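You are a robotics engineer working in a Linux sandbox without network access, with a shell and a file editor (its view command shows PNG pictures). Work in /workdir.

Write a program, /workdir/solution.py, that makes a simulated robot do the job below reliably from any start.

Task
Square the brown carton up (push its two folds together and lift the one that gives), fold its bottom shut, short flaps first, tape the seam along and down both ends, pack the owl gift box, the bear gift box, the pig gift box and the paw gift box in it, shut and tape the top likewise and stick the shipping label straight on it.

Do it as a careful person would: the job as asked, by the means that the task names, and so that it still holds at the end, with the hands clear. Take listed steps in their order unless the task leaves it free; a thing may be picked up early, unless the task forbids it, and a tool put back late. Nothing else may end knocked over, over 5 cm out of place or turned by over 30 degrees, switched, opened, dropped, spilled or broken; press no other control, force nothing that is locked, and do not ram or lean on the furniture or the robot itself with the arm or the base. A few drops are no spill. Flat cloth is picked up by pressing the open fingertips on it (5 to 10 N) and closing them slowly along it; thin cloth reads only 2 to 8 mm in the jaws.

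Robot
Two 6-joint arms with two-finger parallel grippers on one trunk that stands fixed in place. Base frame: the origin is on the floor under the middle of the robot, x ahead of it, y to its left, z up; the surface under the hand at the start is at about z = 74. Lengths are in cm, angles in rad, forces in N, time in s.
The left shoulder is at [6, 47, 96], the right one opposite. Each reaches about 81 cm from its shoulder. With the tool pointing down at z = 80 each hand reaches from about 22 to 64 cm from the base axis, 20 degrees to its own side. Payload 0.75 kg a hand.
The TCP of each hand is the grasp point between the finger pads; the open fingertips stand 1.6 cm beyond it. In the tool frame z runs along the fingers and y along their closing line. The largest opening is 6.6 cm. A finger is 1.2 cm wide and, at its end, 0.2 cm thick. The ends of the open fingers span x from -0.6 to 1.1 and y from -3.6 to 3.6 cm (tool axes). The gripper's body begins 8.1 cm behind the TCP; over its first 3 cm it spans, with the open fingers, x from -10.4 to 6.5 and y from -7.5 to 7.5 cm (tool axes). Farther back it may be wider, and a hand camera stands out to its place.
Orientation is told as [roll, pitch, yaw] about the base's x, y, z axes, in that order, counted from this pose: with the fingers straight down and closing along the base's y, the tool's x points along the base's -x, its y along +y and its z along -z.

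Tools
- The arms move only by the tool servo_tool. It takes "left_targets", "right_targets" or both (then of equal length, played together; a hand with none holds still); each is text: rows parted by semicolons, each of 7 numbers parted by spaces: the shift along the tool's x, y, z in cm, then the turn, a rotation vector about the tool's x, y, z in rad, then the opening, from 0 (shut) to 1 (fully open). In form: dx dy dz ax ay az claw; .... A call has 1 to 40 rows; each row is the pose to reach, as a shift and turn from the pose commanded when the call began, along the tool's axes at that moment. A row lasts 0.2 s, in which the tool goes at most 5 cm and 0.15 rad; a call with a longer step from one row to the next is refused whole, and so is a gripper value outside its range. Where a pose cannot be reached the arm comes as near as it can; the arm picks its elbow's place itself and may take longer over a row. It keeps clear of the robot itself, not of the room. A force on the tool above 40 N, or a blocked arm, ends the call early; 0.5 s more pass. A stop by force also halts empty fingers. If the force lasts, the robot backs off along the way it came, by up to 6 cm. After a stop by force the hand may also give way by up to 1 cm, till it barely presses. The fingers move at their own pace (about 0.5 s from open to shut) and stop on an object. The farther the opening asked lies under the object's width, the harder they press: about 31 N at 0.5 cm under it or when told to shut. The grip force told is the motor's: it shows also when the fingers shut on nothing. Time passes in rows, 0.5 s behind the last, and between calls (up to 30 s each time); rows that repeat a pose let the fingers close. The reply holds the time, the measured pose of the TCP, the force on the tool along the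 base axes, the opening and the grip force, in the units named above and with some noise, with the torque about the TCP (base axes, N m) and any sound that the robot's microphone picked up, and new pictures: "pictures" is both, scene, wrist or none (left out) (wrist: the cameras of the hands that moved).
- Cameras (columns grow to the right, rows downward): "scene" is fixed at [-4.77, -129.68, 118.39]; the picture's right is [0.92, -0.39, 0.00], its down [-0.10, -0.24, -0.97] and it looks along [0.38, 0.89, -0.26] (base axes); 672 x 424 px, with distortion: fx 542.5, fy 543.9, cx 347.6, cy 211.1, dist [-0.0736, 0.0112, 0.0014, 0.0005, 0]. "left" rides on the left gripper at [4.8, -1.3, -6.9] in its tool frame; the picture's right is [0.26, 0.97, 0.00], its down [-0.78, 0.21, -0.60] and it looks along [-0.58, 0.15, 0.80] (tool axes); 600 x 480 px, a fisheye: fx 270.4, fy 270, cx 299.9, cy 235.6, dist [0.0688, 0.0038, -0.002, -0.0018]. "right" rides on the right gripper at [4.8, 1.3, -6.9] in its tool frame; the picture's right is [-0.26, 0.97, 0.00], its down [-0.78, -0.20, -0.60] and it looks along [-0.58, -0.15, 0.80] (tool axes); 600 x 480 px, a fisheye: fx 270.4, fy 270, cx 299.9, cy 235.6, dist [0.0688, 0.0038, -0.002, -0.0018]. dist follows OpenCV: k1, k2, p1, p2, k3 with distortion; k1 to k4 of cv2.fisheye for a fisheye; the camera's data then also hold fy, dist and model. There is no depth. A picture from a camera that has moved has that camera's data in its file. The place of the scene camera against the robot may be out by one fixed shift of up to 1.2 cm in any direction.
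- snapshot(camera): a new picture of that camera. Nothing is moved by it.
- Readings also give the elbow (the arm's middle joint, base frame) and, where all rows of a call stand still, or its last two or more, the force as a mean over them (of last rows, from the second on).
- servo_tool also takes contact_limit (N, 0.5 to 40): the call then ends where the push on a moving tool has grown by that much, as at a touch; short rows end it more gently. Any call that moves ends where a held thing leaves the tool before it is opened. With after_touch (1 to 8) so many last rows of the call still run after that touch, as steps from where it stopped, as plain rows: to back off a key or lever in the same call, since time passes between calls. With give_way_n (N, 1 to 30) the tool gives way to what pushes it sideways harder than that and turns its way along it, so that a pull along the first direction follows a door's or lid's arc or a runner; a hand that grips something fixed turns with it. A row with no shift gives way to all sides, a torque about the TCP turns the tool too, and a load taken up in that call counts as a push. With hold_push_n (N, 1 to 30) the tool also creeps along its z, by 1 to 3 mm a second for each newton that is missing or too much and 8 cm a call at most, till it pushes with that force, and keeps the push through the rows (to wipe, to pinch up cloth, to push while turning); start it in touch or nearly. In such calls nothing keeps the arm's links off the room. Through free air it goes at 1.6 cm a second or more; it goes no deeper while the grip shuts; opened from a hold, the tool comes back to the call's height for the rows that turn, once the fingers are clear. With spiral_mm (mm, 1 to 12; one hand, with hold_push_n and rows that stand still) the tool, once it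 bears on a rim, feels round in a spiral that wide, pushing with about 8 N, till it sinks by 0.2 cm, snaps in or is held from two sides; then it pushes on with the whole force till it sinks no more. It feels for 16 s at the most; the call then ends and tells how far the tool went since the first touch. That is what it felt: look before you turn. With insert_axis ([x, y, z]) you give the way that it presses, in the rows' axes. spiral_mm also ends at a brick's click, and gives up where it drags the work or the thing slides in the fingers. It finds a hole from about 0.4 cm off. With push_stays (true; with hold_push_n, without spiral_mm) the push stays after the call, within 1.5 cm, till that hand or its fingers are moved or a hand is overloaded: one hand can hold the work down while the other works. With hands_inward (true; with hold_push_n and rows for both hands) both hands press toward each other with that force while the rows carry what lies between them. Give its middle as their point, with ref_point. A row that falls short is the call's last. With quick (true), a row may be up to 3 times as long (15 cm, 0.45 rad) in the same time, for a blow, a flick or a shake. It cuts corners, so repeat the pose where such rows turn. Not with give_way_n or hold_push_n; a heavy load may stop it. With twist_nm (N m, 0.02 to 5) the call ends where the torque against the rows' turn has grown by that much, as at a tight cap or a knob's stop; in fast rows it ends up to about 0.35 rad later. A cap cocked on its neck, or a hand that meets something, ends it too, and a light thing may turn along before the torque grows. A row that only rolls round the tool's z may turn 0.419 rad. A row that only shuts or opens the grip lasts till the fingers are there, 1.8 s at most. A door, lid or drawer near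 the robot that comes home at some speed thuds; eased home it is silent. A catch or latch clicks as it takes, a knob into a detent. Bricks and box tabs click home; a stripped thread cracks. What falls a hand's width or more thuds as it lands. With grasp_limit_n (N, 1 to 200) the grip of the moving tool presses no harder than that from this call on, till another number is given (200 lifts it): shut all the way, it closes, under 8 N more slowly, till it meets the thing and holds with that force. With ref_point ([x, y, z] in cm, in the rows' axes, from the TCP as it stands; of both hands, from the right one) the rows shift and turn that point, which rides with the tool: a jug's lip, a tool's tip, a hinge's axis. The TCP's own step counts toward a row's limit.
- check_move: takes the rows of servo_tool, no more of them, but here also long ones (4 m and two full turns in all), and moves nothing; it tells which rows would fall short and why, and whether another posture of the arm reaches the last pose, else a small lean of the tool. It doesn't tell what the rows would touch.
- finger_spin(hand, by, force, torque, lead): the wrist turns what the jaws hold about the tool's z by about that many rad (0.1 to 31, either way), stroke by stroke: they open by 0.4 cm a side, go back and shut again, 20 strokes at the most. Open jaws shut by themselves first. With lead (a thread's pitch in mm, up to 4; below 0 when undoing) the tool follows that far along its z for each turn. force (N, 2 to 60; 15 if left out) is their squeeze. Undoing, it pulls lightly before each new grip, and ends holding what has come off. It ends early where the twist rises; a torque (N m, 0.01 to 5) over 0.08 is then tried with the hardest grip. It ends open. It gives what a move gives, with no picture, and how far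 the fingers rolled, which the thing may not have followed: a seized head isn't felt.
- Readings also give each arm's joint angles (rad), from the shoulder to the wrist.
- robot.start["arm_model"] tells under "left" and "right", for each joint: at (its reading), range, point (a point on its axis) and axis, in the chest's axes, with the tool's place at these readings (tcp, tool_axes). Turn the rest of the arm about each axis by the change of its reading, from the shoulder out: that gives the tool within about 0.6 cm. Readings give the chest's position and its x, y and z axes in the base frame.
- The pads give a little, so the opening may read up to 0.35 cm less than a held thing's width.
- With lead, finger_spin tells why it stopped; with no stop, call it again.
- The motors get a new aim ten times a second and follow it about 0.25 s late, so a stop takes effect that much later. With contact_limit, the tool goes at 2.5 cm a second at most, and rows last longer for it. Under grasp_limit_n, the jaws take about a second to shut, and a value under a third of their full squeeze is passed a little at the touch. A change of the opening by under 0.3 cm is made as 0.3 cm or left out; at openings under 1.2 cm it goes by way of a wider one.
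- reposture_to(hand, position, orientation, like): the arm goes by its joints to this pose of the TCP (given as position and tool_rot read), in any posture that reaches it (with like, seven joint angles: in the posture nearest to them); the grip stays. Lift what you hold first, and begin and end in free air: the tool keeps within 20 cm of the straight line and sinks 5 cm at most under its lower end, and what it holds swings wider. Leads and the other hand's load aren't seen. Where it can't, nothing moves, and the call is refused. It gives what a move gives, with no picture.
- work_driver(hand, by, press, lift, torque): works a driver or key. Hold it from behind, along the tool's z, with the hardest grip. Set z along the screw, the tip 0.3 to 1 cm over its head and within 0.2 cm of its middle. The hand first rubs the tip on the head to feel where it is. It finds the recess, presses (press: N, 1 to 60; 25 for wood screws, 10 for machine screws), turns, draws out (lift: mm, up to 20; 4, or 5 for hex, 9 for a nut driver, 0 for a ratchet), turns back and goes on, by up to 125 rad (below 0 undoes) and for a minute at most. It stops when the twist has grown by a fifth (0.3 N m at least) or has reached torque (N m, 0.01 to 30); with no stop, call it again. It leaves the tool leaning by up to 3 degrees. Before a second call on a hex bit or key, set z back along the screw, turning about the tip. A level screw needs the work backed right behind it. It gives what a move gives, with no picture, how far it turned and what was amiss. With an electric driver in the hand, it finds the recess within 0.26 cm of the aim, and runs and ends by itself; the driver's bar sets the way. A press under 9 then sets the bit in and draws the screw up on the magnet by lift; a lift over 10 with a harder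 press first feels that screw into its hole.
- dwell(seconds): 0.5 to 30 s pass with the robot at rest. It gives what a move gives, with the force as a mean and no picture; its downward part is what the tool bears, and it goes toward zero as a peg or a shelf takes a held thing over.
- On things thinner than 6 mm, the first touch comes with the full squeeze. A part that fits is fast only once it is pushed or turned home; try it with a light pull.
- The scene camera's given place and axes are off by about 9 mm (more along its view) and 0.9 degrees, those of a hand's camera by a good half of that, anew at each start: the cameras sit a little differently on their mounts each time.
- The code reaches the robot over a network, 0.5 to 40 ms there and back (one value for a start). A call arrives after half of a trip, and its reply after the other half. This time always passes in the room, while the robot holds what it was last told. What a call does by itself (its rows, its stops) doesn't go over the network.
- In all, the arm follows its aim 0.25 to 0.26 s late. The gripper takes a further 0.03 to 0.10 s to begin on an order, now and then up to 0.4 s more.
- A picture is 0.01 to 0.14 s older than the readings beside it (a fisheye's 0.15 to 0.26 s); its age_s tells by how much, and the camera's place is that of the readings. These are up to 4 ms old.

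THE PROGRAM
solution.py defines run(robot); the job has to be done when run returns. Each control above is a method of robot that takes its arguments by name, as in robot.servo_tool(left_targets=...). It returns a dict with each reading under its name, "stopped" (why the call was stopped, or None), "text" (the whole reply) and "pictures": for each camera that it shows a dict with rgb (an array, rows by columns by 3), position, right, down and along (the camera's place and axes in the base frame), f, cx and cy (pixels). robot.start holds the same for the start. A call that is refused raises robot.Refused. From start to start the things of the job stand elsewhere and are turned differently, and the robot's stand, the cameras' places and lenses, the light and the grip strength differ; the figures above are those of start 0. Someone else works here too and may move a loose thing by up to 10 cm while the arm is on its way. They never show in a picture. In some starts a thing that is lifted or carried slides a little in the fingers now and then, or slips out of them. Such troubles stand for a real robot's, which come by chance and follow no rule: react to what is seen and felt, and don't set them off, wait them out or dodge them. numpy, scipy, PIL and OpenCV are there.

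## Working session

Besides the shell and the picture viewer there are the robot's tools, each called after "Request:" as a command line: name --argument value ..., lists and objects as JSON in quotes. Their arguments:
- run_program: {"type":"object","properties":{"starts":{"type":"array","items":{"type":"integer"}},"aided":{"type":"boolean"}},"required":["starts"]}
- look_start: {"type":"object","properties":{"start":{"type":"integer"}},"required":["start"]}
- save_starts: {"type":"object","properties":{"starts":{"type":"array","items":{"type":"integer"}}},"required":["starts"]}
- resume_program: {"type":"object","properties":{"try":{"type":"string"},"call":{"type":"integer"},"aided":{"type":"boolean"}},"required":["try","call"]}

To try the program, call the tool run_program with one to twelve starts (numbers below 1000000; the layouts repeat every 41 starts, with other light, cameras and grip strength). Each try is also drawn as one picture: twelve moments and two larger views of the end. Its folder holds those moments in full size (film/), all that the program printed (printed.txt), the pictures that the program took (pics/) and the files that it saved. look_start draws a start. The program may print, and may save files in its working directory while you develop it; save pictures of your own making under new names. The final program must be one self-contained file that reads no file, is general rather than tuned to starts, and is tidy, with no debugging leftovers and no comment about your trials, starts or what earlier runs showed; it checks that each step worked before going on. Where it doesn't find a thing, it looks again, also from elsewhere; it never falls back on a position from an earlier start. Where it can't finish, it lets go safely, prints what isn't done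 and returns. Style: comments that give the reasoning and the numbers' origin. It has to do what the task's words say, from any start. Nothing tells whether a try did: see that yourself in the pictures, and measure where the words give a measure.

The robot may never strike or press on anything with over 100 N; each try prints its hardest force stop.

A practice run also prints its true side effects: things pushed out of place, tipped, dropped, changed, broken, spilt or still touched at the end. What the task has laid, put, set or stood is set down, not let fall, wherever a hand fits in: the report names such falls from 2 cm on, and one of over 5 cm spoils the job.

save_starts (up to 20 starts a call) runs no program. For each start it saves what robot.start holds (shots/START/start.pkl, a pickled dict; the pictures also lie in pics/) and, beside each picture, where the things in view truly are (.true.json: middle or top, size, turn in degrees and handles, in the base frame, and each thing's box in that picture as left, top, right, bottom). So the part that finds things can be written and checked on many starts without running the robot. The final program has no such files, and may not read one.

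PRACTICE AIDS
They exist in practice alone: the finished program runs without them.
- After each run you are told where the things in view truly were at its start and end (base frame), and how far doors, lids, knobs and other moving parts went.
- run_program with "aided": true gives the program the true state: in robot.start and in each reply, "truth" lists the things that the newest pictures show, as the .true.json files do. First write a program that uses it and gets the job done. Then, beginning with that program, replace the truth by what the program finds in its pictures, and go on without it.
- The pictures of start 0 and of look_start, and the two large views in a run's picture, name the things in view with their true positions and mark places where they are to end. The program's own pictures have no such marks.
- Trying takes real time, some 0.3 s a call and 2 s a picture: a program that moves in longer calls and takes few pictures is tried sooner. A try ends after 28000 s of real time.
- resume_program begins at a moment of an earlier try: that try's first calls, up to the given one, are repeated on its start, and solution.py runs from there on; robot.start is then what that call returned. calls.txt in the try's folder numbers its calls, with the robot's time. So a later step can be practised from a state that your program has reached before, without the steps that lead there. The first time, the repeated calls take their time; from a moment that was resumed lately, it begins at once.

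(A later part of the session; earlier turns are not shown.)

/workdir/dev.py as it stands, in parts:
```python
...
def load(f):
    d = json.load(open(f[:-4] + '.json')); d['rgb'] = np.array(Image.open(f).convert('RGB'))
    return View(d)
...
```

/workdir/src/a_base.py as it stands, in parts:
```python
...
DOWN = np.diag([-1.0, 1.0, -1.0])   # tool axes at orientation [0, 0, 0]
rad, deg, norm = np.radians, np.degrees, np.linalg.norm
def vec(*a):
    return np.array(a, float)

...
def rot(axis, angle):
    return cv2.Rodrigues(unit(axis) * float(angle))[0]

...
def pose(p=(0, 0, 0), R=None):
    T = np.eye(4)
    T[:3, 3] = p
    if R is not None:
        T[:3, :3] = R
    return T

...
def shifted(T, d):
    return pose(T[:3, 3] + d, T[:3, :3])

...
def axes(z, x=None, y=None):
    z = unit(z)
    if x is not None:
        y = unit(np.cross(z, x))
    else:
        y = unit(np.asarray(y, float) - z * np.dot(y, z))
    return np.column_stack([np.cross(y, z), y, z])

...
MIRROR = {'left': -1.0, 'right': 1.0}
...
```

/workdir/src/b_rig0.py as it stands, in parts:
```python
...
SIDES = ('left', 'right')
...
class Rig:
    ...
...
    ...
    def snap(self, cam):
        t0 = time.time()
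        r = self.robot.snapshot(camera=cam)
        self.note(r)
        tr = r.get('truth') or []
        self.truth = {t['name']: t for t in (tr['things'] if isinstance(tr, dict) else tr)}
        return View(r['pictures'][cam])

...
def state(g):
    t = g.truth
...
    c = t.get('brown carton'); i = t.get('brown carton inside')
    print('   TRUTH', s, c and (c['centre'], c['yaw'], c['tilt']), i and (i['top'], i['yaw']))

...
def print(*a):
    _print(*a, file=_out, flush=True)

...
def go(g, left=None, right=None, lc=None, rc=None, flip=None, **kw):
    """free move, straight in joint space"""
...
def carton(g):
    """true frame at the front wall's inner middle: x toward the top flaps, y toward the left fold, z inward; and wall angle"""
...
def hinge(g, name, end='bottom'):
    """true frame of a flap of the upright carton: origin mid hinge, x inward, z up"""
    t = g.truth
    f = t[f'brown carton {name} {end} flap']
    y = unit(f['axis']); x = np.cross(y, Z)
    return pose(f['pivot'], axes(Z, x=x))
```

```bash
cd /workdir; cat src/b_rig0.py; cat mk.sh o.sh; cat dev.py; cat dry.py; ls exp
```

```text
import pickle, time
SIDES = ('left', 'right')
import re
STICK = vec(0.004, 0.011, 0.007, 0.005, 0.005, 0.005)
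SAG = vec(0, 0.004, 0.002, 0, 0, 0)
class Rig:
    mem = {}
    def __init__(self, robot):
        self.robot = robot
        self.log = []
        self.n = 0
        self.take(robot.start)
        self.cmd = {s: pose(self.now[s][:3, 3] + 0.5 * Z, DOWN) for s in SIDES}
        self.sent = dict(self.cmd)
        self.lag = {s: np.zeros(6) for s in SIDES}
        self.claw = {s: min(1.0, self.reply[s + '_width'] / 6.6) if self.reply[s + '_finger_force'] < 3 else 0.0 for s in SIDES}
        if robot.start['t'] > 0:
            import glob
            for f in sorted(glob.glob('/workdir/runs/*/cmds.pkl'))[::-1]:
                hit = [e for e in pickle.load(open(f, 'rb')) if e['t'] is not None and 'sent' in e and abs(e['t'] - robot.start['t']) < 0.35 and all(norm(np.array(e[s]) - self.now[s][:3, 3]) < 0.15 for s in SIDES)]
                if hit:
                    h = hit[-1]
                    self.cmd, self.sent, self.lag, self.claw, self.mem = h['cmd'], h['sent'], h['lag'], h['claw'], h['mem']
                    print('restored', f, h['n'])
                    break
            else:
                print('NOT RESTORED')

    def take(self, r):
        self.reply = r
        self.now = {s: pose(r[s + '_position'], Rotation.from_euler('xyz', r[s + '_tool_rot']).as_matrix() @ DOWN) for s in SIDES}
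        self.q = {s: np.delete(r[s + '_joint angles'], 2) for s in SIDES}
        self.truth = {t['name']: t for t in (r.get('truth') or [])} if not isinstance(r.get('truth'), dict) else {t['name']: t for t in r['truth']['things']}

    def note(self, r):
        self.n += 1
        self.log.append(dict(n=self.n, reply=r, cmd=dict(self.cmd), sent=dict(self.sent), lag=dict(self.lag), claw=dict(self.claw), mem=dict(self.mem)))

    def reposture(self, s, T, q):
        r = self.robot.reposture_to(hand=s, position=list(T[:3, 3]), orientation=list(Rotation.from_matrix(T[:3, :3] @ DOWN).as_euler('xyz')), like=list(np.insert(q, 2, 0)))
        self.take(r); self.cmd[s] = self.sent[s] = T; self.lag[s] = np.zeros(6); self.note(r)
        print(f'#{self.n} reposture', s, (self.q[s] - q).round(2), r['stopped'], np.round(gap(self.now[s], T), 2))

    def play(self, tracks, **kw):
        """tracks: side -> list of (pose, claw), one a row."""
        n = len(next(iter(tracks.values())))
        pics = kw.pop('pictures', None)
        for i in range(0, n, 40):
            args = dict(kw)
            if pics and i + 40 >= n:
                args['pictures'] = pics
            plan = {}
            for s, tr in tracks.items():
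                rows = []
                plan[s] = [(self.cmd[s], self.sent[s], self.lag[s], self.claw[s])]
                q, lag = ik_near(s, self.cmd[s], self.q[s]), self.lag[s]
                for T, c in tr[i:i + 40]:
                    q1 = ik_near(s, T, q)
                    lag = np.clip(lag + (q1 - q) / 0.004, -1, 1)
                    q = q1
                    S = fk(s, q + STICK * lag - SAG)[0]
                    plan[s].append((T, S, lag, c))
                    D = inv(self.sent[s]) @ S
                    rows.append(' '.join('%.4f' % v for v in (*D[:3, 3], *rotvec(D[:3, :3]), c)))
                args[s + '_targets'] = '; '.join(rows)
            r = self.robot.servo_tool(**args)
            self.take(r)
            short = [k for k in r if ' hand ' in k]
            for s in tracks:
                self.cmd[s], self.sent[s], self.lag[s], self.claw[s] = plan[s][-1]
                m = re.search(r'row (\d+)', r['stopped'] or '')
                if m and "on the row's line" in r['stopped']:
                    A, B = plan[s][int(m[1]) - 1], plan[s][int(m[1])]
                    d = B[1][:3, 3] - A[1][:3, 3]
                    f = np.clip(np.dot(self.now[s][:3, 3] - A[1][:3, 3], d) / max(d @ d, 1e-6), 0, 1)
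                    self.sent[s] = self.cmd[s] = blend(A[1], B[1], f); self.lag[s] = SAG / STICK
                elif r['stopped'] or short:
                    self.cmd[s] = self.sent[s] = self.now[s]; self.lag[s] = SAG / STICK
                e = self.now[s][:3, 3] - self.cmd[s][:3, 3]
                f = lambda a, n=1: ' '.join('%.*f' % (n, x) for x in a)
                print(f"#{self.n + 1} t={r['t']:.0f} {s[0]} p={f(self.now[s][:3,3])} e={f(e)} er={deg(gap(self.now[s], self.cmd[s])[1]):.0f} F={f(r[s+'_wrist_force'],0)} w={r[s+'_width']}")
            self.note(r)
            for k in r:
                if k in short or not (k.startswith('stopped') or k.startswith('left') or k.startswith('right') or k in ('text', 'truth', 'pictures', 'chest axes', 'chest position', 't', 'stopped', 'stops so far')):
                    print('   NOTE', k, r[k])
            if r['stopped']:
                print('   STOPPED', r['stopped'].replace("the force on the tool changed by as much as was asked; the commanded pose now lies on the row's line, as far along as the tool got", 'touch'))
                return False
        return True

    def move(self, left=None, right=None, lc=None, rc=None, v=15.0, w=0.5, hold=0, **kw):
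        goal = {s: (T if isinstance(T, list) else [T if T is not None else self.cmd[s]], c) for s, T, c in (('left', left, lc), ('right', right, rc)) if T is not None or c is not None}
        m = max(len(g[0]) for g in goal.values())
        tracks = {s: [] for s in goal}
        at = {s: self.cmd[s] for s in goal}
        for k in range(m):
            to = {s: g[0][min(k, len(g[0]) - 1)] for s, g in goal.items()}
            n = max(1, *(int(np.ceil(max(gap(at[s], to[s])[0] / (0.2 * v), gap(at[s], to[s])[1] / (0.2 * w)) - 1e-6)) for s in goal))
            for s, g in goal.items():
                c = self.claw[s] if g[1] is None else g[1]
                tracks[s] += [(blend(at[s], to[s], (i + 1) / n), c) for i in range(n)]
            at = to
        for s in tracks:
            tracks[s] += [tracks[s][-1]] * hold
        return self.play(tracks, **kw)

    def snap(self, cam):
        t0 = time.time()
        r = self.robot.snapshot(camera=cam)
        self.note(r)
        tr = r.get('truth') or []
        self.truth = {t['name']: t for t in (tr['things'] if isinstance(tr, dict) else tr)}
        return View(r['pictures'][cam])

def run(robot):
    np.set_printoptions(suppress=True, linewidth=200)
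    rig = Rig(robot)
    try:
        main(rig)
    finally:
        pickle.dump([dict(n=e['n'], t=e['reply'].get('t') if 'left_position' in e['reply'] else None, cmd=e['cmd'], sent=e['sent'], lag=e['lag'], claw=e['claw'], mem=e['mem'], **{s: e['reply'].get(s + '_position') for s in SIDES}) for e in rig.log], open('cmds.pkl', 'wb'))
        for e in rig.log:
            e['reply'] = {k: v for k, v in e['reply'].items() if k != 'pictures'}
        pickle.dump(rig.log, open('log.pkl', 'wb'))

def mount(side):
    s = MIRROR[side]
    u, _, vt = np.linalg.svd(np.array([[-0.26 * s, 0.97, 0], [-0.78, -0.205 * s, -0.60], [-0.58, -0.15 * s, 0.80]]).T)
    return pose([4.8, 1.3 * s, -6.9], u @ vt)

def aim(side, c, az, el, d, off=20):
    """camera d from c, seeing it along azimuth az, el below level; c lies `off` degrees from the tool's z."""
    look = heading(rad(az)) * np.cos(rad(el)) - Z * np.sin(rad(el))
    R = rot(Z, rad(az)) @ rot(Y, rad(el + off - 90)) @ DOWN
    return pose(np.array(c) - d * look - R @ mount(side)[:3, 3], R)

def tool(tip, az=0, lean=0, roll=0, ext=1.6):
    """fingertips at tip, pointing `lean` degrees from straight down toward azimuth az; roll about the fingers (ccw from above)."""
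    R = rot(Z, rad(az)) @ rot(Y, -rad(lean)) @ rot(Z, rad(roll)) @ DOWN
    return pose(np.array(tip, float) - ext * R[:, 2], R)

def state(g):
    t = g.truth
    s = ' '.join(f"{''.join(w[0] for w in k.split()[2:])}={t[k]['now']:.1f}" for k in sorted(t, key=lambda k: k.split()[:1:-1]) if 'now' in t[k])
    c = t.get('brown carton'); i = t.get('brown carton inside')
    print('   TRUTH', s, c and (c['centre'], c['yaw'], c['tilt']), i and (i['top'], i['yaw']))

_out = open('out.txt', 'w')
_print = print
def print(*a):
    _print(*a, file=_out, flush=True)

def true_flat(g):
    """frame at the front wall's middle on the table: x toward the top flaps, y toward the left fold"""
    b = g.truth['brown carton back wall']
    y = unit((np.array(b['centre']) - b['pivot']) * [1, 1, 0]); x = np.cross(y, Z)
    c = np.array(g.truth['brown carton inside']['top']) + 4.5 * x
    return pose([c[0], c[1], 74], np.column_stack([x, y, Z]))

def go(g, left=None, right=None, lc=None, rc=None, flip=None, **kw):
    """free move, straight in joint space"""
    goal = {s: (T, c) for s, T, c in (('left', left, lc), ('right', right, rc)) if T is not None}
    Q = {}; n = 1
    for s, (T, c) in list(goal.items()):
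        q0 = ik_near(s, g.cmd[s], g.q[s])
        q1 = [q for q in (ik(s, T, f) for f in ((False, True) if not flip or s not in flip else (flip[s],))) if in_range(q)]
        assert q1, ('no ik', s, ik(s, T))
        q1 = min(q1, key=lambda q: np.abs(q - q0).sum())
        if q0[4] * q1[4] < 0:
            g.reposture(s, T, q1); q0 = q1
        Q[s] = q0, q1
        P = [fk(s, q0 + (q1 - q0) * f)[0] for f in np.linspace(0, 1, 21)]
        n = max(n, int(np.ceil(20 * max(max(gap(a, b)[0] / 3.3, gap(a, b)[1] / 0.105) for a, b in zip(P, P[1:])))), int(np.abs(q1 - q0).max() / 0.2))
    return g.play({s: [(fk(s, q0 + (q1 - q0) * (i + 1) / n)[0], g.claw[s] if goal[s][1] is None else goal[s][1]) for i in range(n)] for s, (q0, q1) in Q.items()}, **kw)

def carton(g):
    """true frame at the front wall's inner middle: x toward the top flaps, y toward the left fold, z inward; and wall angle"""
    t = g.truth
    w = t['brown carton right wall']; x = -unit(w['axis']); th = rad(w['now'])
    d = unit(np.array(w['centre']) - w['pivot'])
    y = -rot(x, th) @ d
    R = axes(np.cross(x, y), x=x)
    return pose(np.array(w['pivot']) + 11 * R[:, 1], R), w['now']

def hinge(g, name, end='bottom'):
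    """true frame of a flap of the upright carton: origin mid hinge, x inward, z up"""
    t = g.truth
    f = t[f'brown carton {name} {end} flap']
    y = unit(f['axis']); x = np.cross(y, Z)
    return pose(f['pivot'], axes(Z, x=x))
#!/bin/bash
cd /workdir; cat src/a_base.py src/b_rig0.py "$@" > solution.py; python3 -m py_compile solution.py
#!/bin/bash
cd /workdir; cat $(ls -dt runs/* | head -1)/out.txt
import pickle, glob, json, sys, os
exec(open('/workdir/src/a_base.py').read())
from PIL import Image
np.set_printoptions(suppress=True, linewidth=200, precision=2)
def last(k=1):
    return sorted(glob.glob('/workdir/runs/*'), key=lambda p:int(os.path.basename(p).split('_')[0]))[-k]
def rdir(n):
    return last() if n is None else glob.glob('/workdir/runs/%03d_*' % int(n))[0]
def load(f):
    d = json.load(open(f[:-4] + '.json')); d['rgb'] = np.array(Image.open(f).convert('RGB'))
    return View(d)
def pics(n=None, cam=''):
    return sorted(glob.glob(rdir(n) + f'/pics/*{cam}.png'), key=lambda p:int(os.path.basename(p).split('_')[0]))
def log(n=None):
    return pickle.load(open(rdir(n) + '/log.pkl', 'rb'))
def sheet(ims, out='/workdir/tmp/a.png', cols=3, w=600, names=None):
    o = []
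    for k, im in enumerate(ims):
        name = names[k] if names else ''
        if isinstance(im, str):
            name = name or os.path.basename(im)[:-4]
            f = im; im = np.array(Image.open(im).convert('RGB'))
            if f.endswith('left.png') or f.endswith('right.png'): im = im[::-1, ::-1]
        im = cv2.resize(np.ascontiguousarray(im), (w, int(im.shape[0] * w / im.shape[1])), interpolation=cv2.INTER_AREA if w < im.shape[1] else cv2.INTER_CUBIC)
        cv2.putText(im, name, (4, 14), 0, 0.5, (255, 255, 0), 1, cv2.LINE_AA)
        o.append(im)
    rows = [o[i:i + cols] for i in range(0, len(o), cols)]
    hs = [max(i.shape[0] for i in r) for r in rows]
    W = np.zeros((sum(hs), w * min(cols, len(o)), 3), np.uint8); y = 0
    for r, h in zip(rows, hs):
        for k, im in enumerate(r): W[y:y + im.shape[0], k * w:(k + 1) * w] = im
        y += h
    Image.fromarray(W).save(out)
def top(v, z, x0, x1, y0, y1, s=10, grid=5):
    xs = x1 - (np.arange(int((x1 - x0) * s)) + .5) / s; ys = y1 - (np.arange(int((y1 - y0) * s)) + .5) / s
    P = np.stack([*np.meshgrid(xs, ys, indexing='ij'), np.full((len(xs), len(ys)), z)], -1)
    uv = v.project(P).astype(np.float32)
    im = cv2.remap(v.rgb, uv[..., 0], uv[..., 1], cv2.INTER_CUBIC)
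    if grid:
        for x in range(int(np.ceil(x0 / grid)) * grid, int(x1) + 1, grid):
            cv2.putText(im, str(x), (0, int((x1 - x) * s)), 0, .4, (255, 255, 0), 1)
            for y in range(int(np.ceil(y0 / grid)) * grid, int(y1) + 1, grid):
                cv2.drawMarker(im, (int((y1 - y) * s), int((x1 - x) * s)), (0, 255, 0), 0, 5)
                cv2.putText(im, str(y), (int((y1 - y) * s), im.shape[0] - 3), 0, .4, (255, 255, 0), 1)
    return im
if __name__ == '__main__':
    a = sys.argv[1:]
    cam = a[0] if a else ''
    if cam == 'all': cam = ''
    fs = [f for f in pics(None, cam) if not os.path.basename(f).startswith('000')]
    if len(a) > 3: fs = eval('fs[%s]' % a[3])
    sheet(fs, cols=int(a[1]) if len(a) > 1 else 3, w=int(a[2]) if len(a) > 2 else 500)
"""dry.py START | dry.py RUN CALL(log n): run solution.py on an ideal robot, report limits and near collisions"""
import sys, os, pickle, json, glob
import numpy as np
os.chdir('/workdir/tmp')
ns = {}
exec(open('/workdir/solution.py').read(), ns); globals().update({k: v for k, v in ns.items() if k != 'print' and not k.startswith('__')})
class Fake:
    class Refused(Exception): pass
    def __init__(s, start):
        s.start = start; s.n = 0
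        s.q = {a: np.delete(start[a + '_joint angles'], 2) for a in SIDES}
        s.T = {a: pose(start[a + '_position'], Rotation.from_euler('xyz', start[a + '_tool_rot']).as_matrix() @ DOWN) for a in SIDES}
        s.c = {a: start[a + '_width'] / 6.6 for a in SIDES}; s.t = start['t']; s.hist = []
    def reply(s):
        r = dict(s.start); r['t'] = s.t; r['stopped'] = None
        for k in list(r):
            if ' hand ' in k: del r[k]
        for a in SIDES:
            r[a + '_position'] = list(s.T[a][:3, 3]); r[a + '_tool_rot'] = list(Rotation.from_matrix(s.T[a][:3, :3] @ DOWN).as_euler('xyz'))
            r[a + '_joint angles'] = list(np.insert(s.q[a], 2, 0)); r[a + '_width'] = s.c[a] * 6.6
        return r
    def snapshot(s, camera): s.n += 1; return s.reply()
    def check_move(s, **k): return {"text": ""}
    def dwell(s, seconds): s.n += 1; return s.reply()
    def reposture_to(s, hand, position, orientation, like):
        s.n += 1; s.q[hand] = np.delete(like, 2); s.T[hand] = fk(hand, s.q[hand])[0]; print(f'#{s.n} reposture {hand}'); return s.reply()
    def servo_tool(s, **kw):
        s.n += 1
        rows = {a: [[float(x) for x in r.split()] for r in kw[a + '_targets'].split(';')] for a in SIDES if a + '_targets' in kw}
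        T0 = dict(s.T); w = {}
        def note(k, v, i):
            if k not in w or v < w[k][0]: w[k] = (round(float(v), 2), i)
        n = len(next(iter(rows.values())))
        for i in range(n):
            for a in rows:
                r = rows[a][i]; T = T0[a] @ pose(r[:3], rot_of(r[3:6]))
                d = gap(T, s.T[a]); assert d[0] <= 5 and d[1] <= .15 or kw.get('quick'), (s.n, i, d)
                s.T[a] = T; s.c[a] = r[6]; q = ik_near(a, T, s.q[a])
                if q is None: note(a + ' far', -1, i); continue
                if np.abs(q - s.q[a]).max() > .5: note(a + ' jump', -np.abs(q - s.q[a]).max(), i)
                s.q[a] = q; m = np.minimum(q - Q_LO, Q_HI - q)
                if m.min() < .04: note(f'{a} q{m.argmin()}', m.min(), i)
            B = {a: arm_balls(a, s.q[a], s.c[a]) for a in SIDES}
            d = to_balls(B['left'], B['right']).min()
            if d < 2: note('arms', d, i)
            for a in rows:
                d = to_block(B[a], STAND).min()
                if d < 1.5: note(a + ' stand', d, i)
                d = (B[a][22:, 2] - B[a][22:, 3]).min() - 74
                if d < 1: note(a + ' table', d, i)
        s.t += .2 * n + .5; s.hist.append((s.n, dict(s.q), dict(s.c)))
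        if w or '-v' in sys.argv: print(f'#{s.n} rows={n}', w, *[(a[0], s.q[a].round(2).tolist()) for a in rows])
        return s.reply()
a = [x for x in sys.argv[1:] if x != '-v']
base = pickle.load(open(f'/workdir/shots/{int(a[0]) % 41 if len(a) == 1 else 0}/start.pkl', 'rb'))
if len(a) == 1:
    base['truth'] = sum([json.load(open(f))['things'] for f in glob.glob(f'/workdir/shots/{int(a[0]) % 41}/pics/*.true.json')], [])
    f = Fake(base)
else:
    L = pickle.load(open(glob.glob('/workdir/runs/%03d_*' % int(a[0]))[0] + '/log.pkl', 'rb'))
    tr = {}
    for e in L:
        if e['n'] <= int(a[1]):
            for t in e['reply'].get('truth') or []: tr[t['name']] = t
            if 'left_position' in e['reply']: last = e
    st = dict(last['reply']); st['pictures'] = base['pictures']; st['truth'] = list(tr.values())
    f = Fake(st); f.T = dict(last['cmd'])
try: run(f)
finally:
    print('dry end', f.n, 'calls', round(f.t), 's'); pickle.dump(f.hist, open('hist.pkl', 'wb'))
e1.py
e10.py
e11.py
e12.py
e13.py
e14.py
e15.py
e16.py
e17.py
e18.py
e2.py
e3.py
e4.py
e5.py
e6.py
e7.py
e8.py
e9.py
```

```bash
cd /workdir; for e in 11 12 16 14 17 18; do echo "#### e$e"; cat exp/e$e.py; done; ls runs; cat runs/024*/out.txt | tail -40
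```

```text
#### e11
def main(g):
    C = g.mem['C'] = true_flat(g); ey = C[:3, 1]
    def P(p, az, lean, edge):
        R = axes(heading(rad(az)) * np.sin(rad(lean)) - Z * np.cos(rad(lean)), x=edge)
        return C @ pose(np.array(p) - R @ [0.25, 0, 1.6], R)
    L = lambda y, z: P([0, y, z], -90, 35, -X)
    R = lambda y, z: P([-1, y, z], 90, 30, -X)
    go(g, left=L(12.5, 10), right=R(-29, 10), lc=0, rc=0)
    g.move(left=L(12, 1.5), right=R(-28.5, 1.5), v=5)
    g.move(left=L(12, -2), contact_limit=6)
    g.move(right=R(-28.5, -2), contact_limit=6)
    zl = g.now['left'][2, 3] - L(0, 0)[2, 3]; zr = g.now['right'][2, 3] - R(0, 0)[2, 3]
    print('touch', zl, zr)
    g.move(right=R(-28.5, zr + 2), v=3)
    g.move(right=R(-28.0, zr + 0.8), v=2)
    e = g.now['right'][2, 3] - g.cmd['right'][2, 3]
    g.move(right=R(-25.0, zr + 0.8 - e), v=2, pictures='wrist'); state(g)
    for i in range(5):
        g.move(right=shifted(g.cmd['right'], ey * 0.7 + Z * 0.4), left=shifted(g.cmd['left'], -ey * 0.4), v=2, pictures='scene')
        state(g)
        if g.truth['brown carton back wall']['now'] < 172: break
    g.snap('left'); g.snap('right')
#### e12
def main(g):
    C = g.mem['C']; ey = C[:3, 1]; ex = C[:3, 0]
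    T0 = g.now['right']; F0 = apply(T0, [0.25, 0, 1.6])
    H = F0 + 16 * (np.cos(rad(7.5)) * ey - np.sin(rad(7.5)) * Z) - 1.5 * ey
    def R(th, push=0.8):
        F = H + 16 * (-np.cos(rad(th)) * ey + np.sin(rad(th)) * Z)
        F = F + push * unit(H + 22 * ey - F)
        return pose(F, rot(ex, rad(np.interp(th, [0, 90, 130], [0, -15, -20])))) @ pose(-F0) @ T0
    Lp = shifted(g.cmd['left'], ey * 2.2 + ex * 1.5 - Z * 0.5)
    g.move(right=[R(t, p) for t, p in ((10, 3.5), (14, 3), (18, 2), (22, 1.2))], left=[blend(g.cmd['left'], Lp, s) for s in (0, .3, .6, 1)], v=3, pictures='scene'); state(g)
    for a, b in ((22, 55), (55, 90), (90, 110)):
        g.move(right=[R(t) for t in np.linspace(a, b, 8)[1:]], v=6, pictures='both'); state(g)
    g.move(right=shifted(R(100, -2), -4 * ey), v=5, pictures='scene'); state(g)
    g.move(right=R(60, -8), v=5, pictures='scene'); state(g)
    g.move(right=g.cmd['right'], hold=30, pictures='scene'); state(g)
#### e16
def main(g):
    C = g.mem['C']; ey = C[:3, 1]
    T = g.now['right']
    g.move(left=[shifted(g.cmd['left'], 4 * ey + 4 * Z), shifted(g.cmd['left'], 10 * ey + 10 * Z), shifted(g.cmd['left'], [-10, 24, 22])], v=10, pictures='scene'); state(g)
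    C, th = carton(g)
    y0 = (inv(C) @ g.now['right'])[1, 3] + 16 * np.cos(rad(th))
    R = lambda a, r: pose(apply(C, [0, y0 - r * np.cos(rad(a)), 1.9 + r * np.sin(rad(a))]), T[:3, :3])
    g.move(right=[R(a, 15.7) for a in np.linspace(th, 158, 5)], v=5, pictures='scene'); state(g)
    for a in (135, 115, 95):
        g.move(right=R(a, 16.5), v=5, pictures='scene'); state(g)
    g.move(right=R(90, 20), v=5, hold=4, pictures='scene'); state(g)
#### e14
def main(g):
    g.move(left=[shifted(g.cmd['left'], [0, 2, 12]), shifted(g.cmd['left'], [-10, 24, 22])])
    g.snap('scene'); C, th = carton(g)
    G = lambda x, p=0: C @ pose([x, -16 * np.cos(rad(th)), 16 * np.sin(rad(th)) + 0.18], rot(Y, rad(p)) @ axes(X, x=-Y))
    go(g, right=shifted(G(-17, 20), Z * 8), rc=0.7)
    g.move(right=G(-16.5, 20), v=8, pictures='both')
    g.move(right=[G(-13, 18), G(-8, 5), G(-5.4)], v=5, pictures='both')
    g.move(rc=0, hold=4, pictures='both'); state(g)
    g.move(right=shifted(G(-5.4), Z * 12), v=8, pictures='scene'); state(g)
    B = G(-5.4); R1 = rot(C[:3, 1], rad(90)) @ B[:3, :3]
    yaw = np.arctan2(C[1, 0], C[0, 0])
    R2 = rot(Z, -yaw - rad(90)) @ R1
    g.move(right=[pose([40, -22, 104], R1), pose([36, -24, 102], R2)], pictures='scene'); state(g)
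    g.move(right=pose([36, -24, 92.3], R2), v=5, pictures='both'); state(g)
    g.move(rc=0.4, hold=3); g.move(right=pose([36, -24, 106], R2), v=10, pictures='both'); state(g)
#### e17
def main(g):
    g.snap('scene'); C, th = carton(g)
    G = lambda x, p=0: C @ pose([x, -16 * np.cos(rad(th)), 16 * np.sin(rad(th)) + 0.18], rot(Y, rad(p)) @ axes(X, x=-Y))
    go(g, right=shifted(G(-17, 20), Z * 8), rc=0.7)
    g.move(right=G(-16.5, 20), v=8)
    g.move(right=[G(-13, 18), G(-8, 5), G(-6.1)], v=5)
    g.move(rc=0, hold=4)
    g.move(right=shifted(G(-6.1), Z * 12), v=8)
    B = G(-6.1); R1 = rot(C[:3, 1], rad(90)) @ B[:3, :3]
    yaw = np.arctan2(C[1, 0], C[0, 0])
    R2 = rot(Z, -yaw - rad(90)) @ R1
    g.move(right=[pose([40, -22, 104], R1), pose([37, -24, 102], R2)], pictures='scene'); state(g)
    g.move(right=pose([37, -24, 93.0], R2), v=5)
    g.move(rc=0.4, hold=3); g.move(right=pose([37, -24, 108], R2), v=10, pictures='scene'); state(g)
    F = hinge(g, 'front')
    L = lambda z: F @ pose([0.5, 0, z], axes([1, 0.3, -0.1], y=Y))
    go(g, left=L(12), lc=0)
    g.move(left=L(6), contact_limit=6); g.move(left=shifted(g.cmd['left'], -0.8 * Z), v=3, pictures='scene'); state(g)
    H = hinge(g, 'right')
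    R0 = rot(X, -rad(12)) @ rot(Z, -rad(90)) @ DOWN
    P = lambda x, z, y=-1.5: H @ pose(vec(x, y, z) - 1.6 * R0[:, 2], R0)
    go(g, right=P(-2, 12), rc=0)
    g.move(right=[P(-1.8, 7), P(1.5, 6), P(3.5, 4.4)], v=5, pictures='scene'); state(g)
    if g.truth['brown carton right bottom flap']['now'] < 25: return
    g.move(right=P(0, 9), v=8, pictures='scene'); state(g)
    g.move(right=[P(-1.5, 7), P(3.5, 4.2), P(5, 0.4)], v=6, pictures='scene'); state(g)
    g.move(right=[P(3.5, 3.5), P(0, 8)], v=8, pictures='scene'); state(g)
    g.move(right=[P(3, 4.2), P(5, 0.4), P(4.5, -2.4)], v=6, pictures='scene'); state(g)
    g.move(right=[P(4, 2), P(1, 8)], v=8, pictures='scene'); state(g)
    g.move(right=[P(3, 4.2), P(5, 0.4), P(4.5, -2.4)], v=6, hold=25, pictures='scene'); state(g)
    g.move(right=[P(4, 2), P(1, 8)], v=8, pictures='scene'); state(g)
#### e18
def main(g):
    g.snap('scene')
    H = hinge(g, 'right'); H = pose(H[:3, 3], rot(Z, rad(5)))
    R0 = rot(X, -rad(12)) @ rot(Z, -rad(90)) @ DOWN
    P = lambda x, z, y=-1.5: H @ pose(vec(x, y, z) - 1.6 * R0[:, 2], R0)
    g.move(right=[P(5, 2.5), P(5, 0.4)], v=4, pictures='scene'); state(g)
    g.move(right=[P(3.5, 3.5), P(0, 8)], v=8, pictures='scene'); state(g)
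    g.move(right=[P(3, 4.2), P(5, 0.4), P(4.2, -2.8)], v=6, pictures='scene'); state(g)
    g.move(right=[P(4, 2), P(1, 8)], v=8, pictures='scene'); state(g)
    g.move(right=[P(3, 4.2), P(5, 0.4), P(4.2, -2.8)], v=6, hold=25, pictures='scene'); state(g)
    g.move(right=[P(4, 2), P(1, 8)], v=8, pictures='scene'); state(g)
    g.move(right=[P(3, 4.2), P(4, 0.4), P(3.6, -2.8), P(2.6, -2.8)], v=5, pictures='scene'); state(g)
    g.move(right=[P(4, 2), P(1, 8)], v=8, pictures='scene'); state(g)
    g.move(right=g.cmd['right'], hold=38, pictures='scene'); state(g)
003_start0
004_start0
005_start0
006_start0
007_start0
008_start0
009_start39
010_start16
011_start16
012_start18
013_start18
014_start0
014_start16
015_start33
016_start33
017_start16
018_start16
019_start16
020_start16
021_start16
022_start16
023_start16
024_start16
restored /workdir/runs/023_start16/cmds.pkl 16
#2 t=86 r p=31.6 -19.0 94.6 e=-0.3 -0.1 0.8 er=1 F=-7 -5 16 w=0.0
   TRUTH bbf=0.6 fbf=-9.6 lbf=-0.1 rbf=31.5 btf=0.5 ltf=-0.1 rtf=0.0 bw=70.9 lw=109.1 rw=109.1 None ([39.8, -17.4, 91.6], -168.0)
#3 t=88 r p=26.7 -19.7 101.5 e=-0.2 -0.3 0.1 er=0 F=-0 0 -1 w=0.0
   TRUTH bbf=0.6 fbf=-2.8 lbf=-0.1 rbf=12.9 btf=0.6 ltf=-0.1 rtf=0.0 bw=91.8 lw=88.2 rw=88.2 ([38.1, -8.9, 87.1], -168.0, 88) ([39.7, -16.8, 91.9], -168.0)
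#4 t=91 r p=31.3 -18.9 92.8 e=0.0 0.0 0.0 er=0 F=-2 -2 6 w=0.0
   STOPPED stopped in row 12 (right hand): the force on the tool passed its limit at 44 N (the readings are from after the stop); the commanded pose is now the measured one
   TRUTH bbf=0.6 fbf=-9.0 lbf=-0.1 rbf=30.9 btf=-0.0 ltf=-0.1 rtf=0.0 bw=71.3 lw=108.7 rw=108.7 None ([40.7, -16.8, 91.6], -167.0)
#5 t=93 r p=27.8 -19.1 101.4 e=-0.1 0.2 0.0 er=0 F=1 -0 -2 w=0.0
   TRUTH bbf=0.6 fbf=-2.2 lbf=-0.1 rbf=14.0 btf=-0.0 ltf=-0.1 rtf=0.0 bw=91.8 lw=88.2 rw=88.2 None ([40.5, -16.2, 91.9], -167.0)
#6 t=101 r p=31.5 -18.6 91.9 e=0.4 0.4 1.3 er=2 F=-4 -3 25 w=0.0
   TRUTH bbf=0.6 fbf=-4.5 lbf=-0.1 rbf=30.5 btf=-0.5 ltf=-0.1 rtf=0.0 bw=78.5 lw=101.5 rw=101.5 None ([42.1, -15.4, 91.6], -164.0)
#7 t=103 r p=27.9 -19.3 101.4 e=-0.0 -0.0 0.0 er=0 F=0 0 -1 w=0.0
   TRUTH bbf=0.6 fbf=-2.6 lbf=-0.1 rbf=14.7 btf=-0.3 ltf=-0.1 rtf=0.0 bw=91.8 lw=88.2 rw=88.2 ([39.8, -7.5, 87.1], -164.0, 89) ([42.1, -15.3, 91.7], -164.0)
#8 t=107 r p=30.6 -18.9 92.1 e=1.1 0.3 1.5 er=3 F=5 3 13 w=0.0
   TRUTH bbf=0.6 fbf=-1.7 lbf=-0.1 rbf=26.1 btf=0.2 ltf=-0.1 rtf=0.0 bw=82.0 lw=98.0 rw=98.0 None ([41.9, -15.4, 91.7], -164.0)
#9 t=109 r p=27.8 -19.2 101.4 e=-0.1 0.0 0.0 er=0 F=0 0 -1 w=0.0
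   TRUTH bbf=0.6 fbf=-1.5 lbf=-0.1 rbf=14.4 btf=0.2 ltf=-0.1 rtf=0.0 bw=84.2 lw=95.8 rw=95.8 ([40.3, -7.2, 87.1], -163.0, 90) ([42.6, -15.0, 91.6], -163.0)
#10 t=117 r p=27.8 -19.2 101.4 e=-0.1 0.0 0.0 er=0 F=0 -0 -2 w=0.0
   TRUTH bbf=0.6 fbf=-1.5 lbf=-0.1 rbf=14.4 btf=0.2 ltf=-0.1 rtf=0.0 bw=84.2 lw=95.8 rw=95.8 ([40.3, -7.2, 87.1], -163.0, 90) ([42.6, -15.0, 91.6], -163.0)
```

View /workdir/start0/pics/000_scene.png

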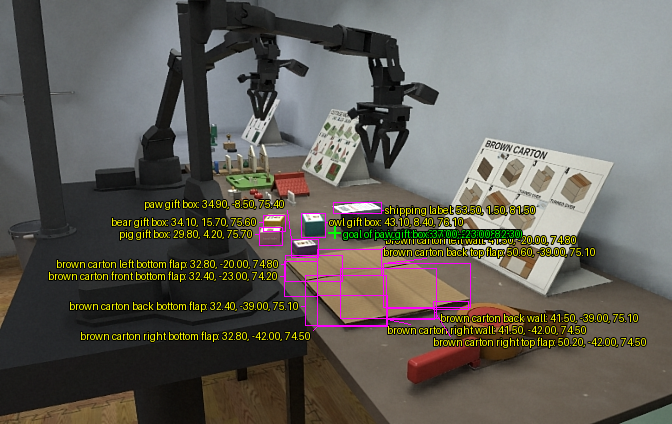

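```bash
cd /workdir; cat > tmp/tr.py <<'E'
import json,glob,sys
def things(n):
    d={}
    for f in glob.glob(f'/workdir/shots/{n}/pics/*.true.json'):
        for t in json.load(open(f))['things']: d[t['name']]=t
    return d
if __name__=='__main__':
    for k,t in things(sys.argv[1]).items():
        print(k,{a:b for a,b in t.items() if a not in('name','box')})
E
python3 tmp/tr.py 16; cat tmp/lay.py; python3 tmp/lay.py; ls tmp
```

```text
brown carton {'centre': [40.6, -7.4, 74.2], 'size': [22.0, 10.1, 0.4], 'yaw': -103.0, 'tilt': 0, 'foot_top_z': [74.0, 74.3]}
owl gift box {'centre': [35.8, 28.1, 76.1], 'size': [9.2, 5.4, 4.2], 'yaw': -113.0, 'tilt': 0, 'foot_top_z': [74.0, 78.2]}
brown carton inside {'top': [36.3, -6.4, 82.3], 'size': [20.8, 14.8], 'yaw': -103.0}
bear gift box {'centre': [26.8, 28.5, 75.6], 'size': [7.0, 5.0, 3.2], 'yaw': -78.0, 'tilt': 0, 'foot_top_z': [74.0, 77.2]}
pig gift box {'centre': [41.0, 12.7, 75.7], 'size': [5.2, 5.2, 3.4], 'yaw': -110.0, 'tilt': 0, 'foot_top_z': [74.0, 77.4]}
paw gift box {'centre': [31.7, 13.2, 75.4], 'size': [5.2, 5.2, 2.8], 'yaw': -90.0, 'tilt': 0, 'foot_top_z': [74.0, 76.8]}
shipping label {'centre': [48.9, 24.8, 81.5], 'size': [7.6, 11.4, 0.0], 'yaw': -59.0, 'tilt': 0, 'foot_top_z': [81.4, 81.6]}
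label feeder {'centre': [51.1, 26.2, 77.7], 'size': [12.0, 11.8, 7.5], 'yaw': -59.0, 'tilt': 0, 'foot_top_z': [74.0, 81.5]}
brown carton left bottom flap {'centre': [32.8, -2.5, 74.8], 'handles': [[29.1, -4.3, 74.9]], 'moves': 'turns', 'axis': [-0.23, -0.97, 0.03], 'pivot': [36.8, -3.4, 74.8], 'now': 0.0, 'shut_open': [90.0, 0.0]}
brown carton front bottom flap {'centre': [31.7, -5.4, 74.2], 'handles': [[29.4, -1.1, 74.2]], 'moves': 'turns', 'axis': [0.23, 0.97, 0.0], 'pivot': [35.7, -6.3, 74.2], 'now': 0.0, 'shut_open': [90.0, 0.0]}
brown carton back bottom flap {'centre': [28.1, -20.9, 75.1], 'handles': [[24.1, -23.7, 75.1]], 'moves': 'turns', 'axis': [-0.23, -0.97, 0.0], 'pivot': [32.1, -21.8, 75.1], 'now': 0.0, 'shut_open': [90.0, 0.0]}
brown carton left wall {'centre': [41.3, -4.5, 74.8], 'moves': 'turns', 'axis': [-0.97, 0.23, 0.0], 'pivot': [39.5, -12.3, 74.9], 'now': 2.0, 'shut_open': [90.0, 0.0]}
brown carton right bottom flap {'centre': [27.8, -23.9, 74.5], 'handles': [[25.2, -20.7, 74.4]], 'moves': 'turns', 'axis': [0.23, 0.97, -0.03], 'pivot': [31.8, -24.9, 74.5], 'now': -0.0, 'shut_open': [90.0, 0.0]}
brown carton back wall {'centre': [37.0, -23.0, 75.1], 'moves': 'turns', 'axis': [-0.97, 0.23, 0.0], 'pivot': [34.5, -33.7, 74.9], 'now': 178.0, 'shut_open': [90.0, 0.0]}
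brown carton right wall {'centre': [36.3, -26.0, 74.5], 'moves': 'turns', 'axis': [-0.97, 0.23, 0.0], 'pivot': [38.1, -18.1, 74.3], 'now': 2.0, 'shut_open': [90.0, 0.0]}
brown carton left top flap {'centre': [49.8, -6.5, 74.8], 'handles': [[53.0, -7.2, 74.8]], 'moves': 'turns', 'axis': [0.23, 0.97, -0.03], 'pivot': [45.9, -5.6, 74.8], 'now': 0.0, 'shut_open': [90.0, 0.0]}
import sys; sys.path.insert(0,'/workdir')
from dev import *
ims=[]
S=2.1
def px(p): return (int((55-p[1])*S),int((80-p[0])*S))
def rect(im,c,sz,yaw,col):
    R=rot(Z,rad(yaw))[:2,:2]; P=[px(np.array(c[:2])+R@(np.array(sz[:2])*k/2)) for k in ([1,1],[1,-1],[-1,-1],[-1,1])]
    cv2.polylines(im,[np.array(P)],True,col,1,cv2.LINE_AA)
for n in range(40):
    T={}
    for f in glob.glob(f'/workdir/shots/{n}/pics/*.true.json'):
        for t in json.load(open(f))['things']: T[t['name']]=t
    im=np.full((int(70*S),int(140*S),3),255,np.uint8); im[-1]=0; im[:,-1]=0
    cv2.line(im,px((18,60)),px((18,-60)),(0,0,0)); cv2.line(im,px((18,0)),px((80,0)),(200,200,200)); cv2.line(im,px((40,60)),px((40,-90)),(200,200,200))
    cv2.circle(im,px((6,47)),int(60*S),(200,200,255)); cv2.circle(im,px((6,-47)),int(60*S),(200,200,255))
    for k,t in T.items():
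        if 'gift' in k: rect(im,t['centre'],t['size'],t['yaw'],(0,150,0))
        elif k=='shipping label': rect(im,t['centre'],t['size'],t['yaw'],(0,0,255)); rect(im,np.array(t['centre'])+2.6*heading(rad(t['yaw']+90)),[12,11.8],t['yaw'],(0,0,0))
        elif 'gun' in k:
            h=np.array(t['handles'][0] if 'handles' in t else t['centre']); R=rot(Z,rad(t['yaw']))
            cv2.line(im,px(h+R@[-6,0,0]),px(h+R@[7,0,0]),(255,0,0),3); cv2.circle(im,px(h+R@[12.6,2.45,0]),int(5.5*S),(255,0,0)); cv2.circle(im,px(h+R@[23.4,-3.3,0]),3,(255,0,0))
        elif k=='brown carton inside':
            R=rot(Z,rad(t['yaw']+90)); c=np.array(t['top'])+R@[4.5,-8,0]; rect(im,c,[26,38],t['yaw']+90,(150,90,0))
        elif 'carton' not in k and 'size' in t and 'centre' in t and 'feeder' not in k: rect(im,t['centre'],t['size'],t.get('yaw',0),(150,150,150))
    cv2.putText(im,str(n),(3,im.shape[0]-4),0,.45,(0,0,0))
    ims.append(im)
sheet(ims,cols=5,w=ims[0].shape[1])
a.png
b.png
c.png
cmds.pkl
dump.py
hist.pkl
lay.py
log.pkl
out.txt
t.py
tr.py
```

View /workdir/tmp/a.png

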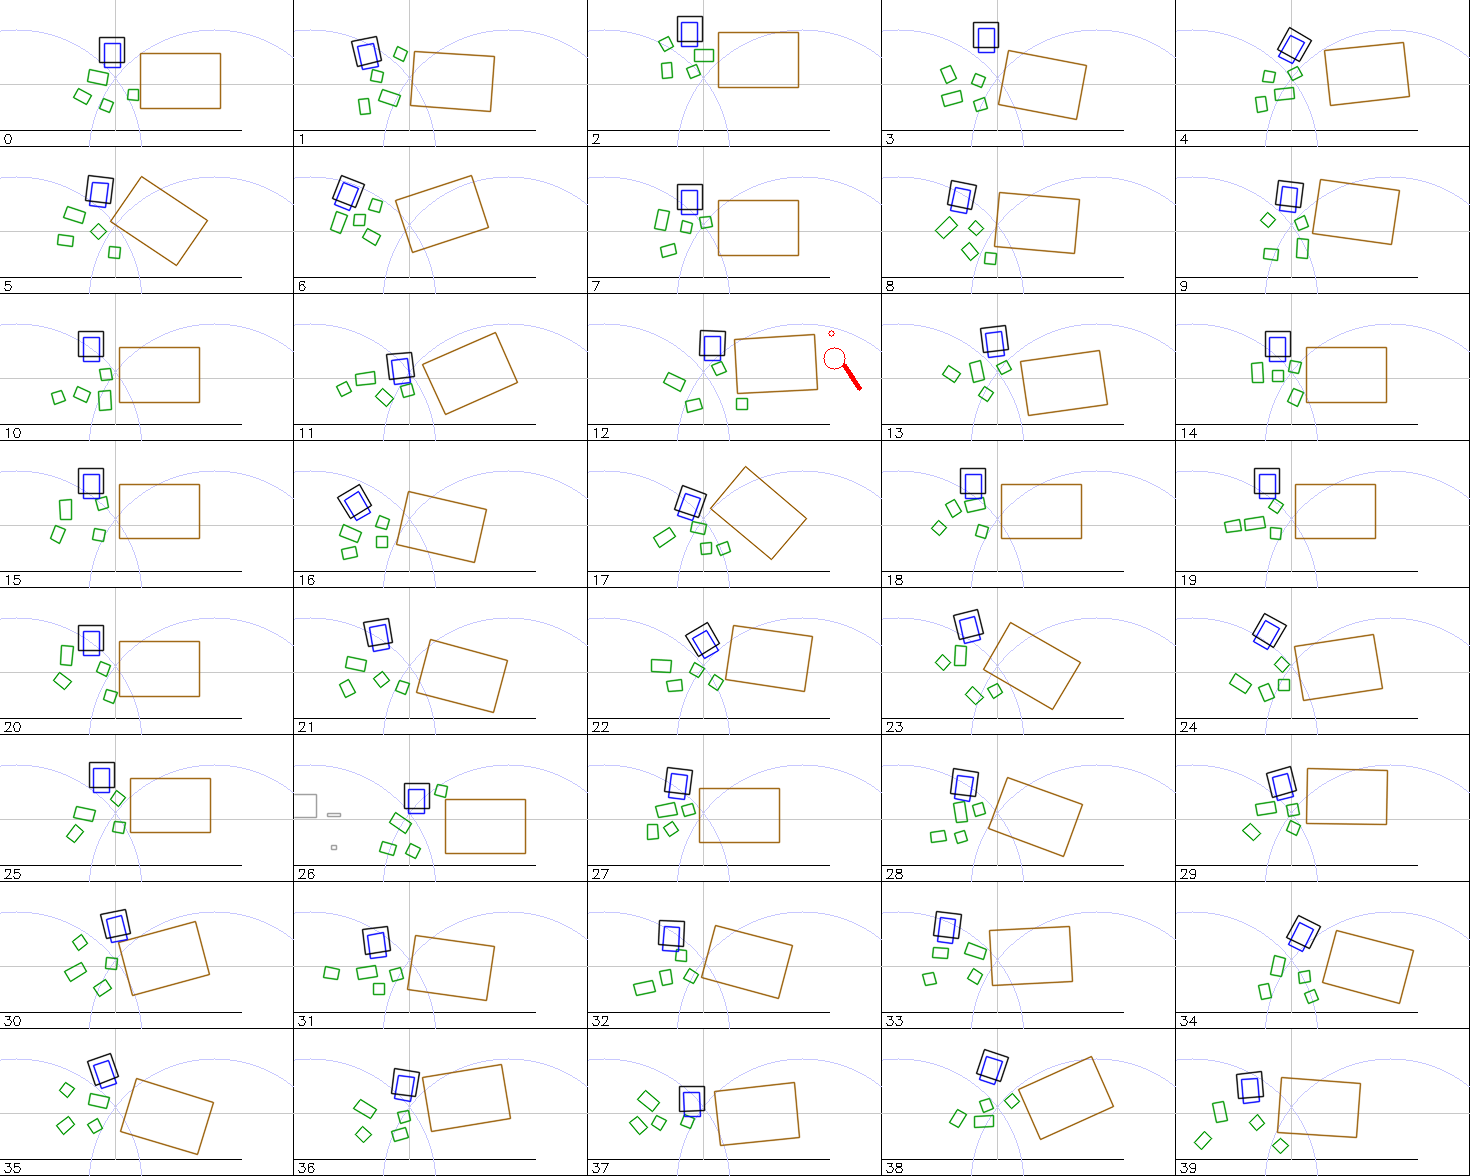

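```bash
cd /workdir; cat > exp/e19.py <<'E'
def main(g):
    g.snap('scene'); C, th = carton(g)
    G = lambda x, p=0: C @ pose([x, -16 * np.cos(rad(th)), 16 * np.sin(rad(th)) + 0.18], rot(Y, rad(p)) @ axes(X, x=-Y))
    go(g, right=shifted(G(-17, 20), Z * 8), rc=0.7)
    g.move(right=G(-16.5, 20), v=8)
    g.move(right=[G(-13, 18), G(-8, 5), G(-6.1)], v=5)
    g.move(rc=0, hold=4)
    g.move(right=shifted(G(-6.1), Z * 12), v=8)
    B = G(-6.1); R1 = rot(C[:3, 1], rad(90)) @ B[:3, :3]
    yaw = np.arctan2(C[1, 0], C[0, 0])
    R2 = rot(Z, -yaw) @ R1
    g.move(right=[pose([40, -22, 104], R1), pose([43, -9, 102], R2)])
    g.move(right=pose([43, -9, 93.0], R2), v=5)
    g.move(rc=0.4, hold=3); g.move(right=[pose([43, -9, 103], R2), pose([40, -20, 106], R2)], v=10, pictures='scene'); state(g)
    H = {s: hinge(g, s) for s in SIDES}; g.mem['H'] = H
    xm = (H['left'][0, 3] + H['right'][0, 3]) / 2
    for s in SIDES: H[s][0, 3] = xm
    def P(s, th, r, lean=25):
        R0 = rot(Y, -rad(lean)) @ rot(Z, -MIRROR[s] * rad(90)) @ DOWN
        return H[s] @ pose(vec(r * np.sin(rad(th)), 0, r * np.cos(rad(th))) - 1.6 * R0[:, 2], R0)
    def both(*a, **k):
        g.move(left=[P('left', *x) for x in a], right=[P('right', *x) for x in a], pictures='scene', **k); state(g)
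    go(g, left=P('left', -15, 12), right=P('right', -15, 12), lc=0, rc=0)
    both((-15, 6.5), (0, 6.5), (20, 6.5), (45, 6.5), v=5)
    both((65, 6.2), (88, 5.8), v=5)
    both((65, 6.5), (30, 7), (0, 9), v=5)
    both((30, 6.5), (65, 6.2), (88, 5.8), (110, 5.2, 18), (130, 4.8, 14), v=5)
    both((110, 5.2, 18), (88, 5.8), (65, 6.5), (30, 7), (0, 9), v=5)
E
./mk.sh exp/e19.py
```

```text
(no output)
```

Request:
resume_program --try "022_start16" --call 22 --aided true

```text
start 16: the program ran to its end; ended at 90 s after 16 calls; force stops 0; side effects: none; picture: runs/025_start16/film.png
truly, at the start (base frame, cm): brown carton middle [40.6, -7.4, 74.2], turned -103.0 degrees; owl gift box middle [35.8, 28.1, 76.1], turned -113.0 degrees; brown carton inside top [36.3, -6.4, 82.3], turned -103.0 degrees; bear gift box middle [26.8, 28.5, 75.6], turned -78.0 degrees; pig gift box middle [41.0, 12.7, 75.7], turned -110.0 degrees; paw gift box middle [31.7, 13.2, 75.4], turned -90.0 degrees; shipping label middle [48.9, 24.8, 81.5], turned -59.0 degrees; label feeder middle [51.1, 26.2, 77.7], turned -59.0 degrees; brown carton left bottom flap middle [32.8, -2.5, 74.8], turned to 0.0 degrees (shut 90.0, open 0.0); brown carton front bottom flap middle [31.7, -5.4, 74.2], turned to 0.0 degrees (shut 90.0, open 0.0); brown carton back bottom flap middle [28.1, -20.9, 75.1], turned to 0.0 degrees (shut 90.0, open 0.0); brown carton left wall middle [41.3, -4.5, 74.8], turned to 2.0 degrees (shut 90.0, open 0.0); brown carton right bottom flap middle [27.8, -23.9, 74.5], turned to -0.0 degrees (shut 90.0, open 0.0); brown carton back wall middle [37.0, -23.0, 75.1], turned to 178.0 degrees (shut 90.0, open 0.0); brown carton right wall middle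 [36.3, -26.0, 74.5], turned to 2.0 degrees (shut 90.0, open 0.0); brown carton left top flap middle [49.8, -6.5, 74.8], turned to 0.0 degrees (shut 90.0, open 0.0)
truly, at the end (base frame, cm): brown carton middle [26.9, -9.5, 87.1], turned -87.0 degrees; owl gift box middle [35.8, 28.1, 76.1], turned -113.0 degrees; brown carton inside top [35.0, -9.1, 91.6], turned -87.0 degrees; bear gift box middle [26.8, 28.5, 75.6], turned -78.0 degrees; pig gift box middle [41.6, 13.6, 75.7], turned -102.0 degrees; paw gift box middle [31.7, 13.2, 75.4], turned -90.0 degrees; shipping label middle [48.0, 25.6, 81.5], turned -65.0 degrees; brown carton left bottom flap middle [34.5, -2.0, 93.4], turned to 66.6 degrees (shut 90.0, open 0.0); brown carton right bottom flap middle [35.5, -17.0, 93.6], turned to 63.8 degrees (shut 90.0, open 0.0); brown carton left wall middle [34.5, 1.7, 87.1], turned to 87.6 degrees (shut 90.0, open 0.0); brown carton right wall middle [35.6, -20.6, 87.1], turned to 87.6 degrees (shut 90.0, open 0.0); brown carton back bottom flap middle [43.3, -9.4, 96.3], turned to -1.4 degrees (shut 90.0, open 0.0); brown carton front bottom flap middle [26.7, -9.5, 96.3], turned to -1.5 degrees (shut 90.0, open 0.0); brown carton back wall middle [43.2, -9.4, 87.1], turned to 92.4 degrees (shut 90.0, open 0.0); brown carton left top flap middle [34.5, 1.7, 78.4], turned to -0.1 degrees (shut 90.0, open 0.0); brown carton right top flap middle [35.6, -20.6, 78.4], turned to 0.0 degrees (shut 90.0, open 0.0)
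truly, parts that move: brown carton left bottom flap turns from 90 (shut) to 0 (open) degrees: 0 at the start, -0.1 to 129.4 on the way, 66.6 at the end; brown carton front bottom flap turns from 90 (shut) to 0 (open) degrees: 0 at the start, -1.5 to 0.1 on the way, -1.5 at the end; brown carton back bottom flap turns from 90 (shut) to 0 (open) degrees: 0 at the start, -1.5 to 0.4 on the way, -1.4 at the end; brown carton left wall turns from 90 (shut) to 0 (open) degrees: 2 at the start, 2 to 87.6 on the way, 87.6 at the end; brown carton right bottom flap turns from 90 (shut) to 0 (open) degrees: -0 at the start, -0 to 125.2 on the way, 63.8 at the end; brown carton back wall turns from 90 (shut) to 0 (open) degrees: 178 at the start, 92.4 to 178 on the way, 92.4 at the end; brown carton right wall turns from 90 (shut) to 0 (open) degrees: 2 at the start, 2 to 87.6 on the way, 87.6 at the end; brown carton left top flap turns from 90 (shut) to 0 (open) degrees: 0 at the start, -0.1 to 0 on the way, -0.1 at the end
```

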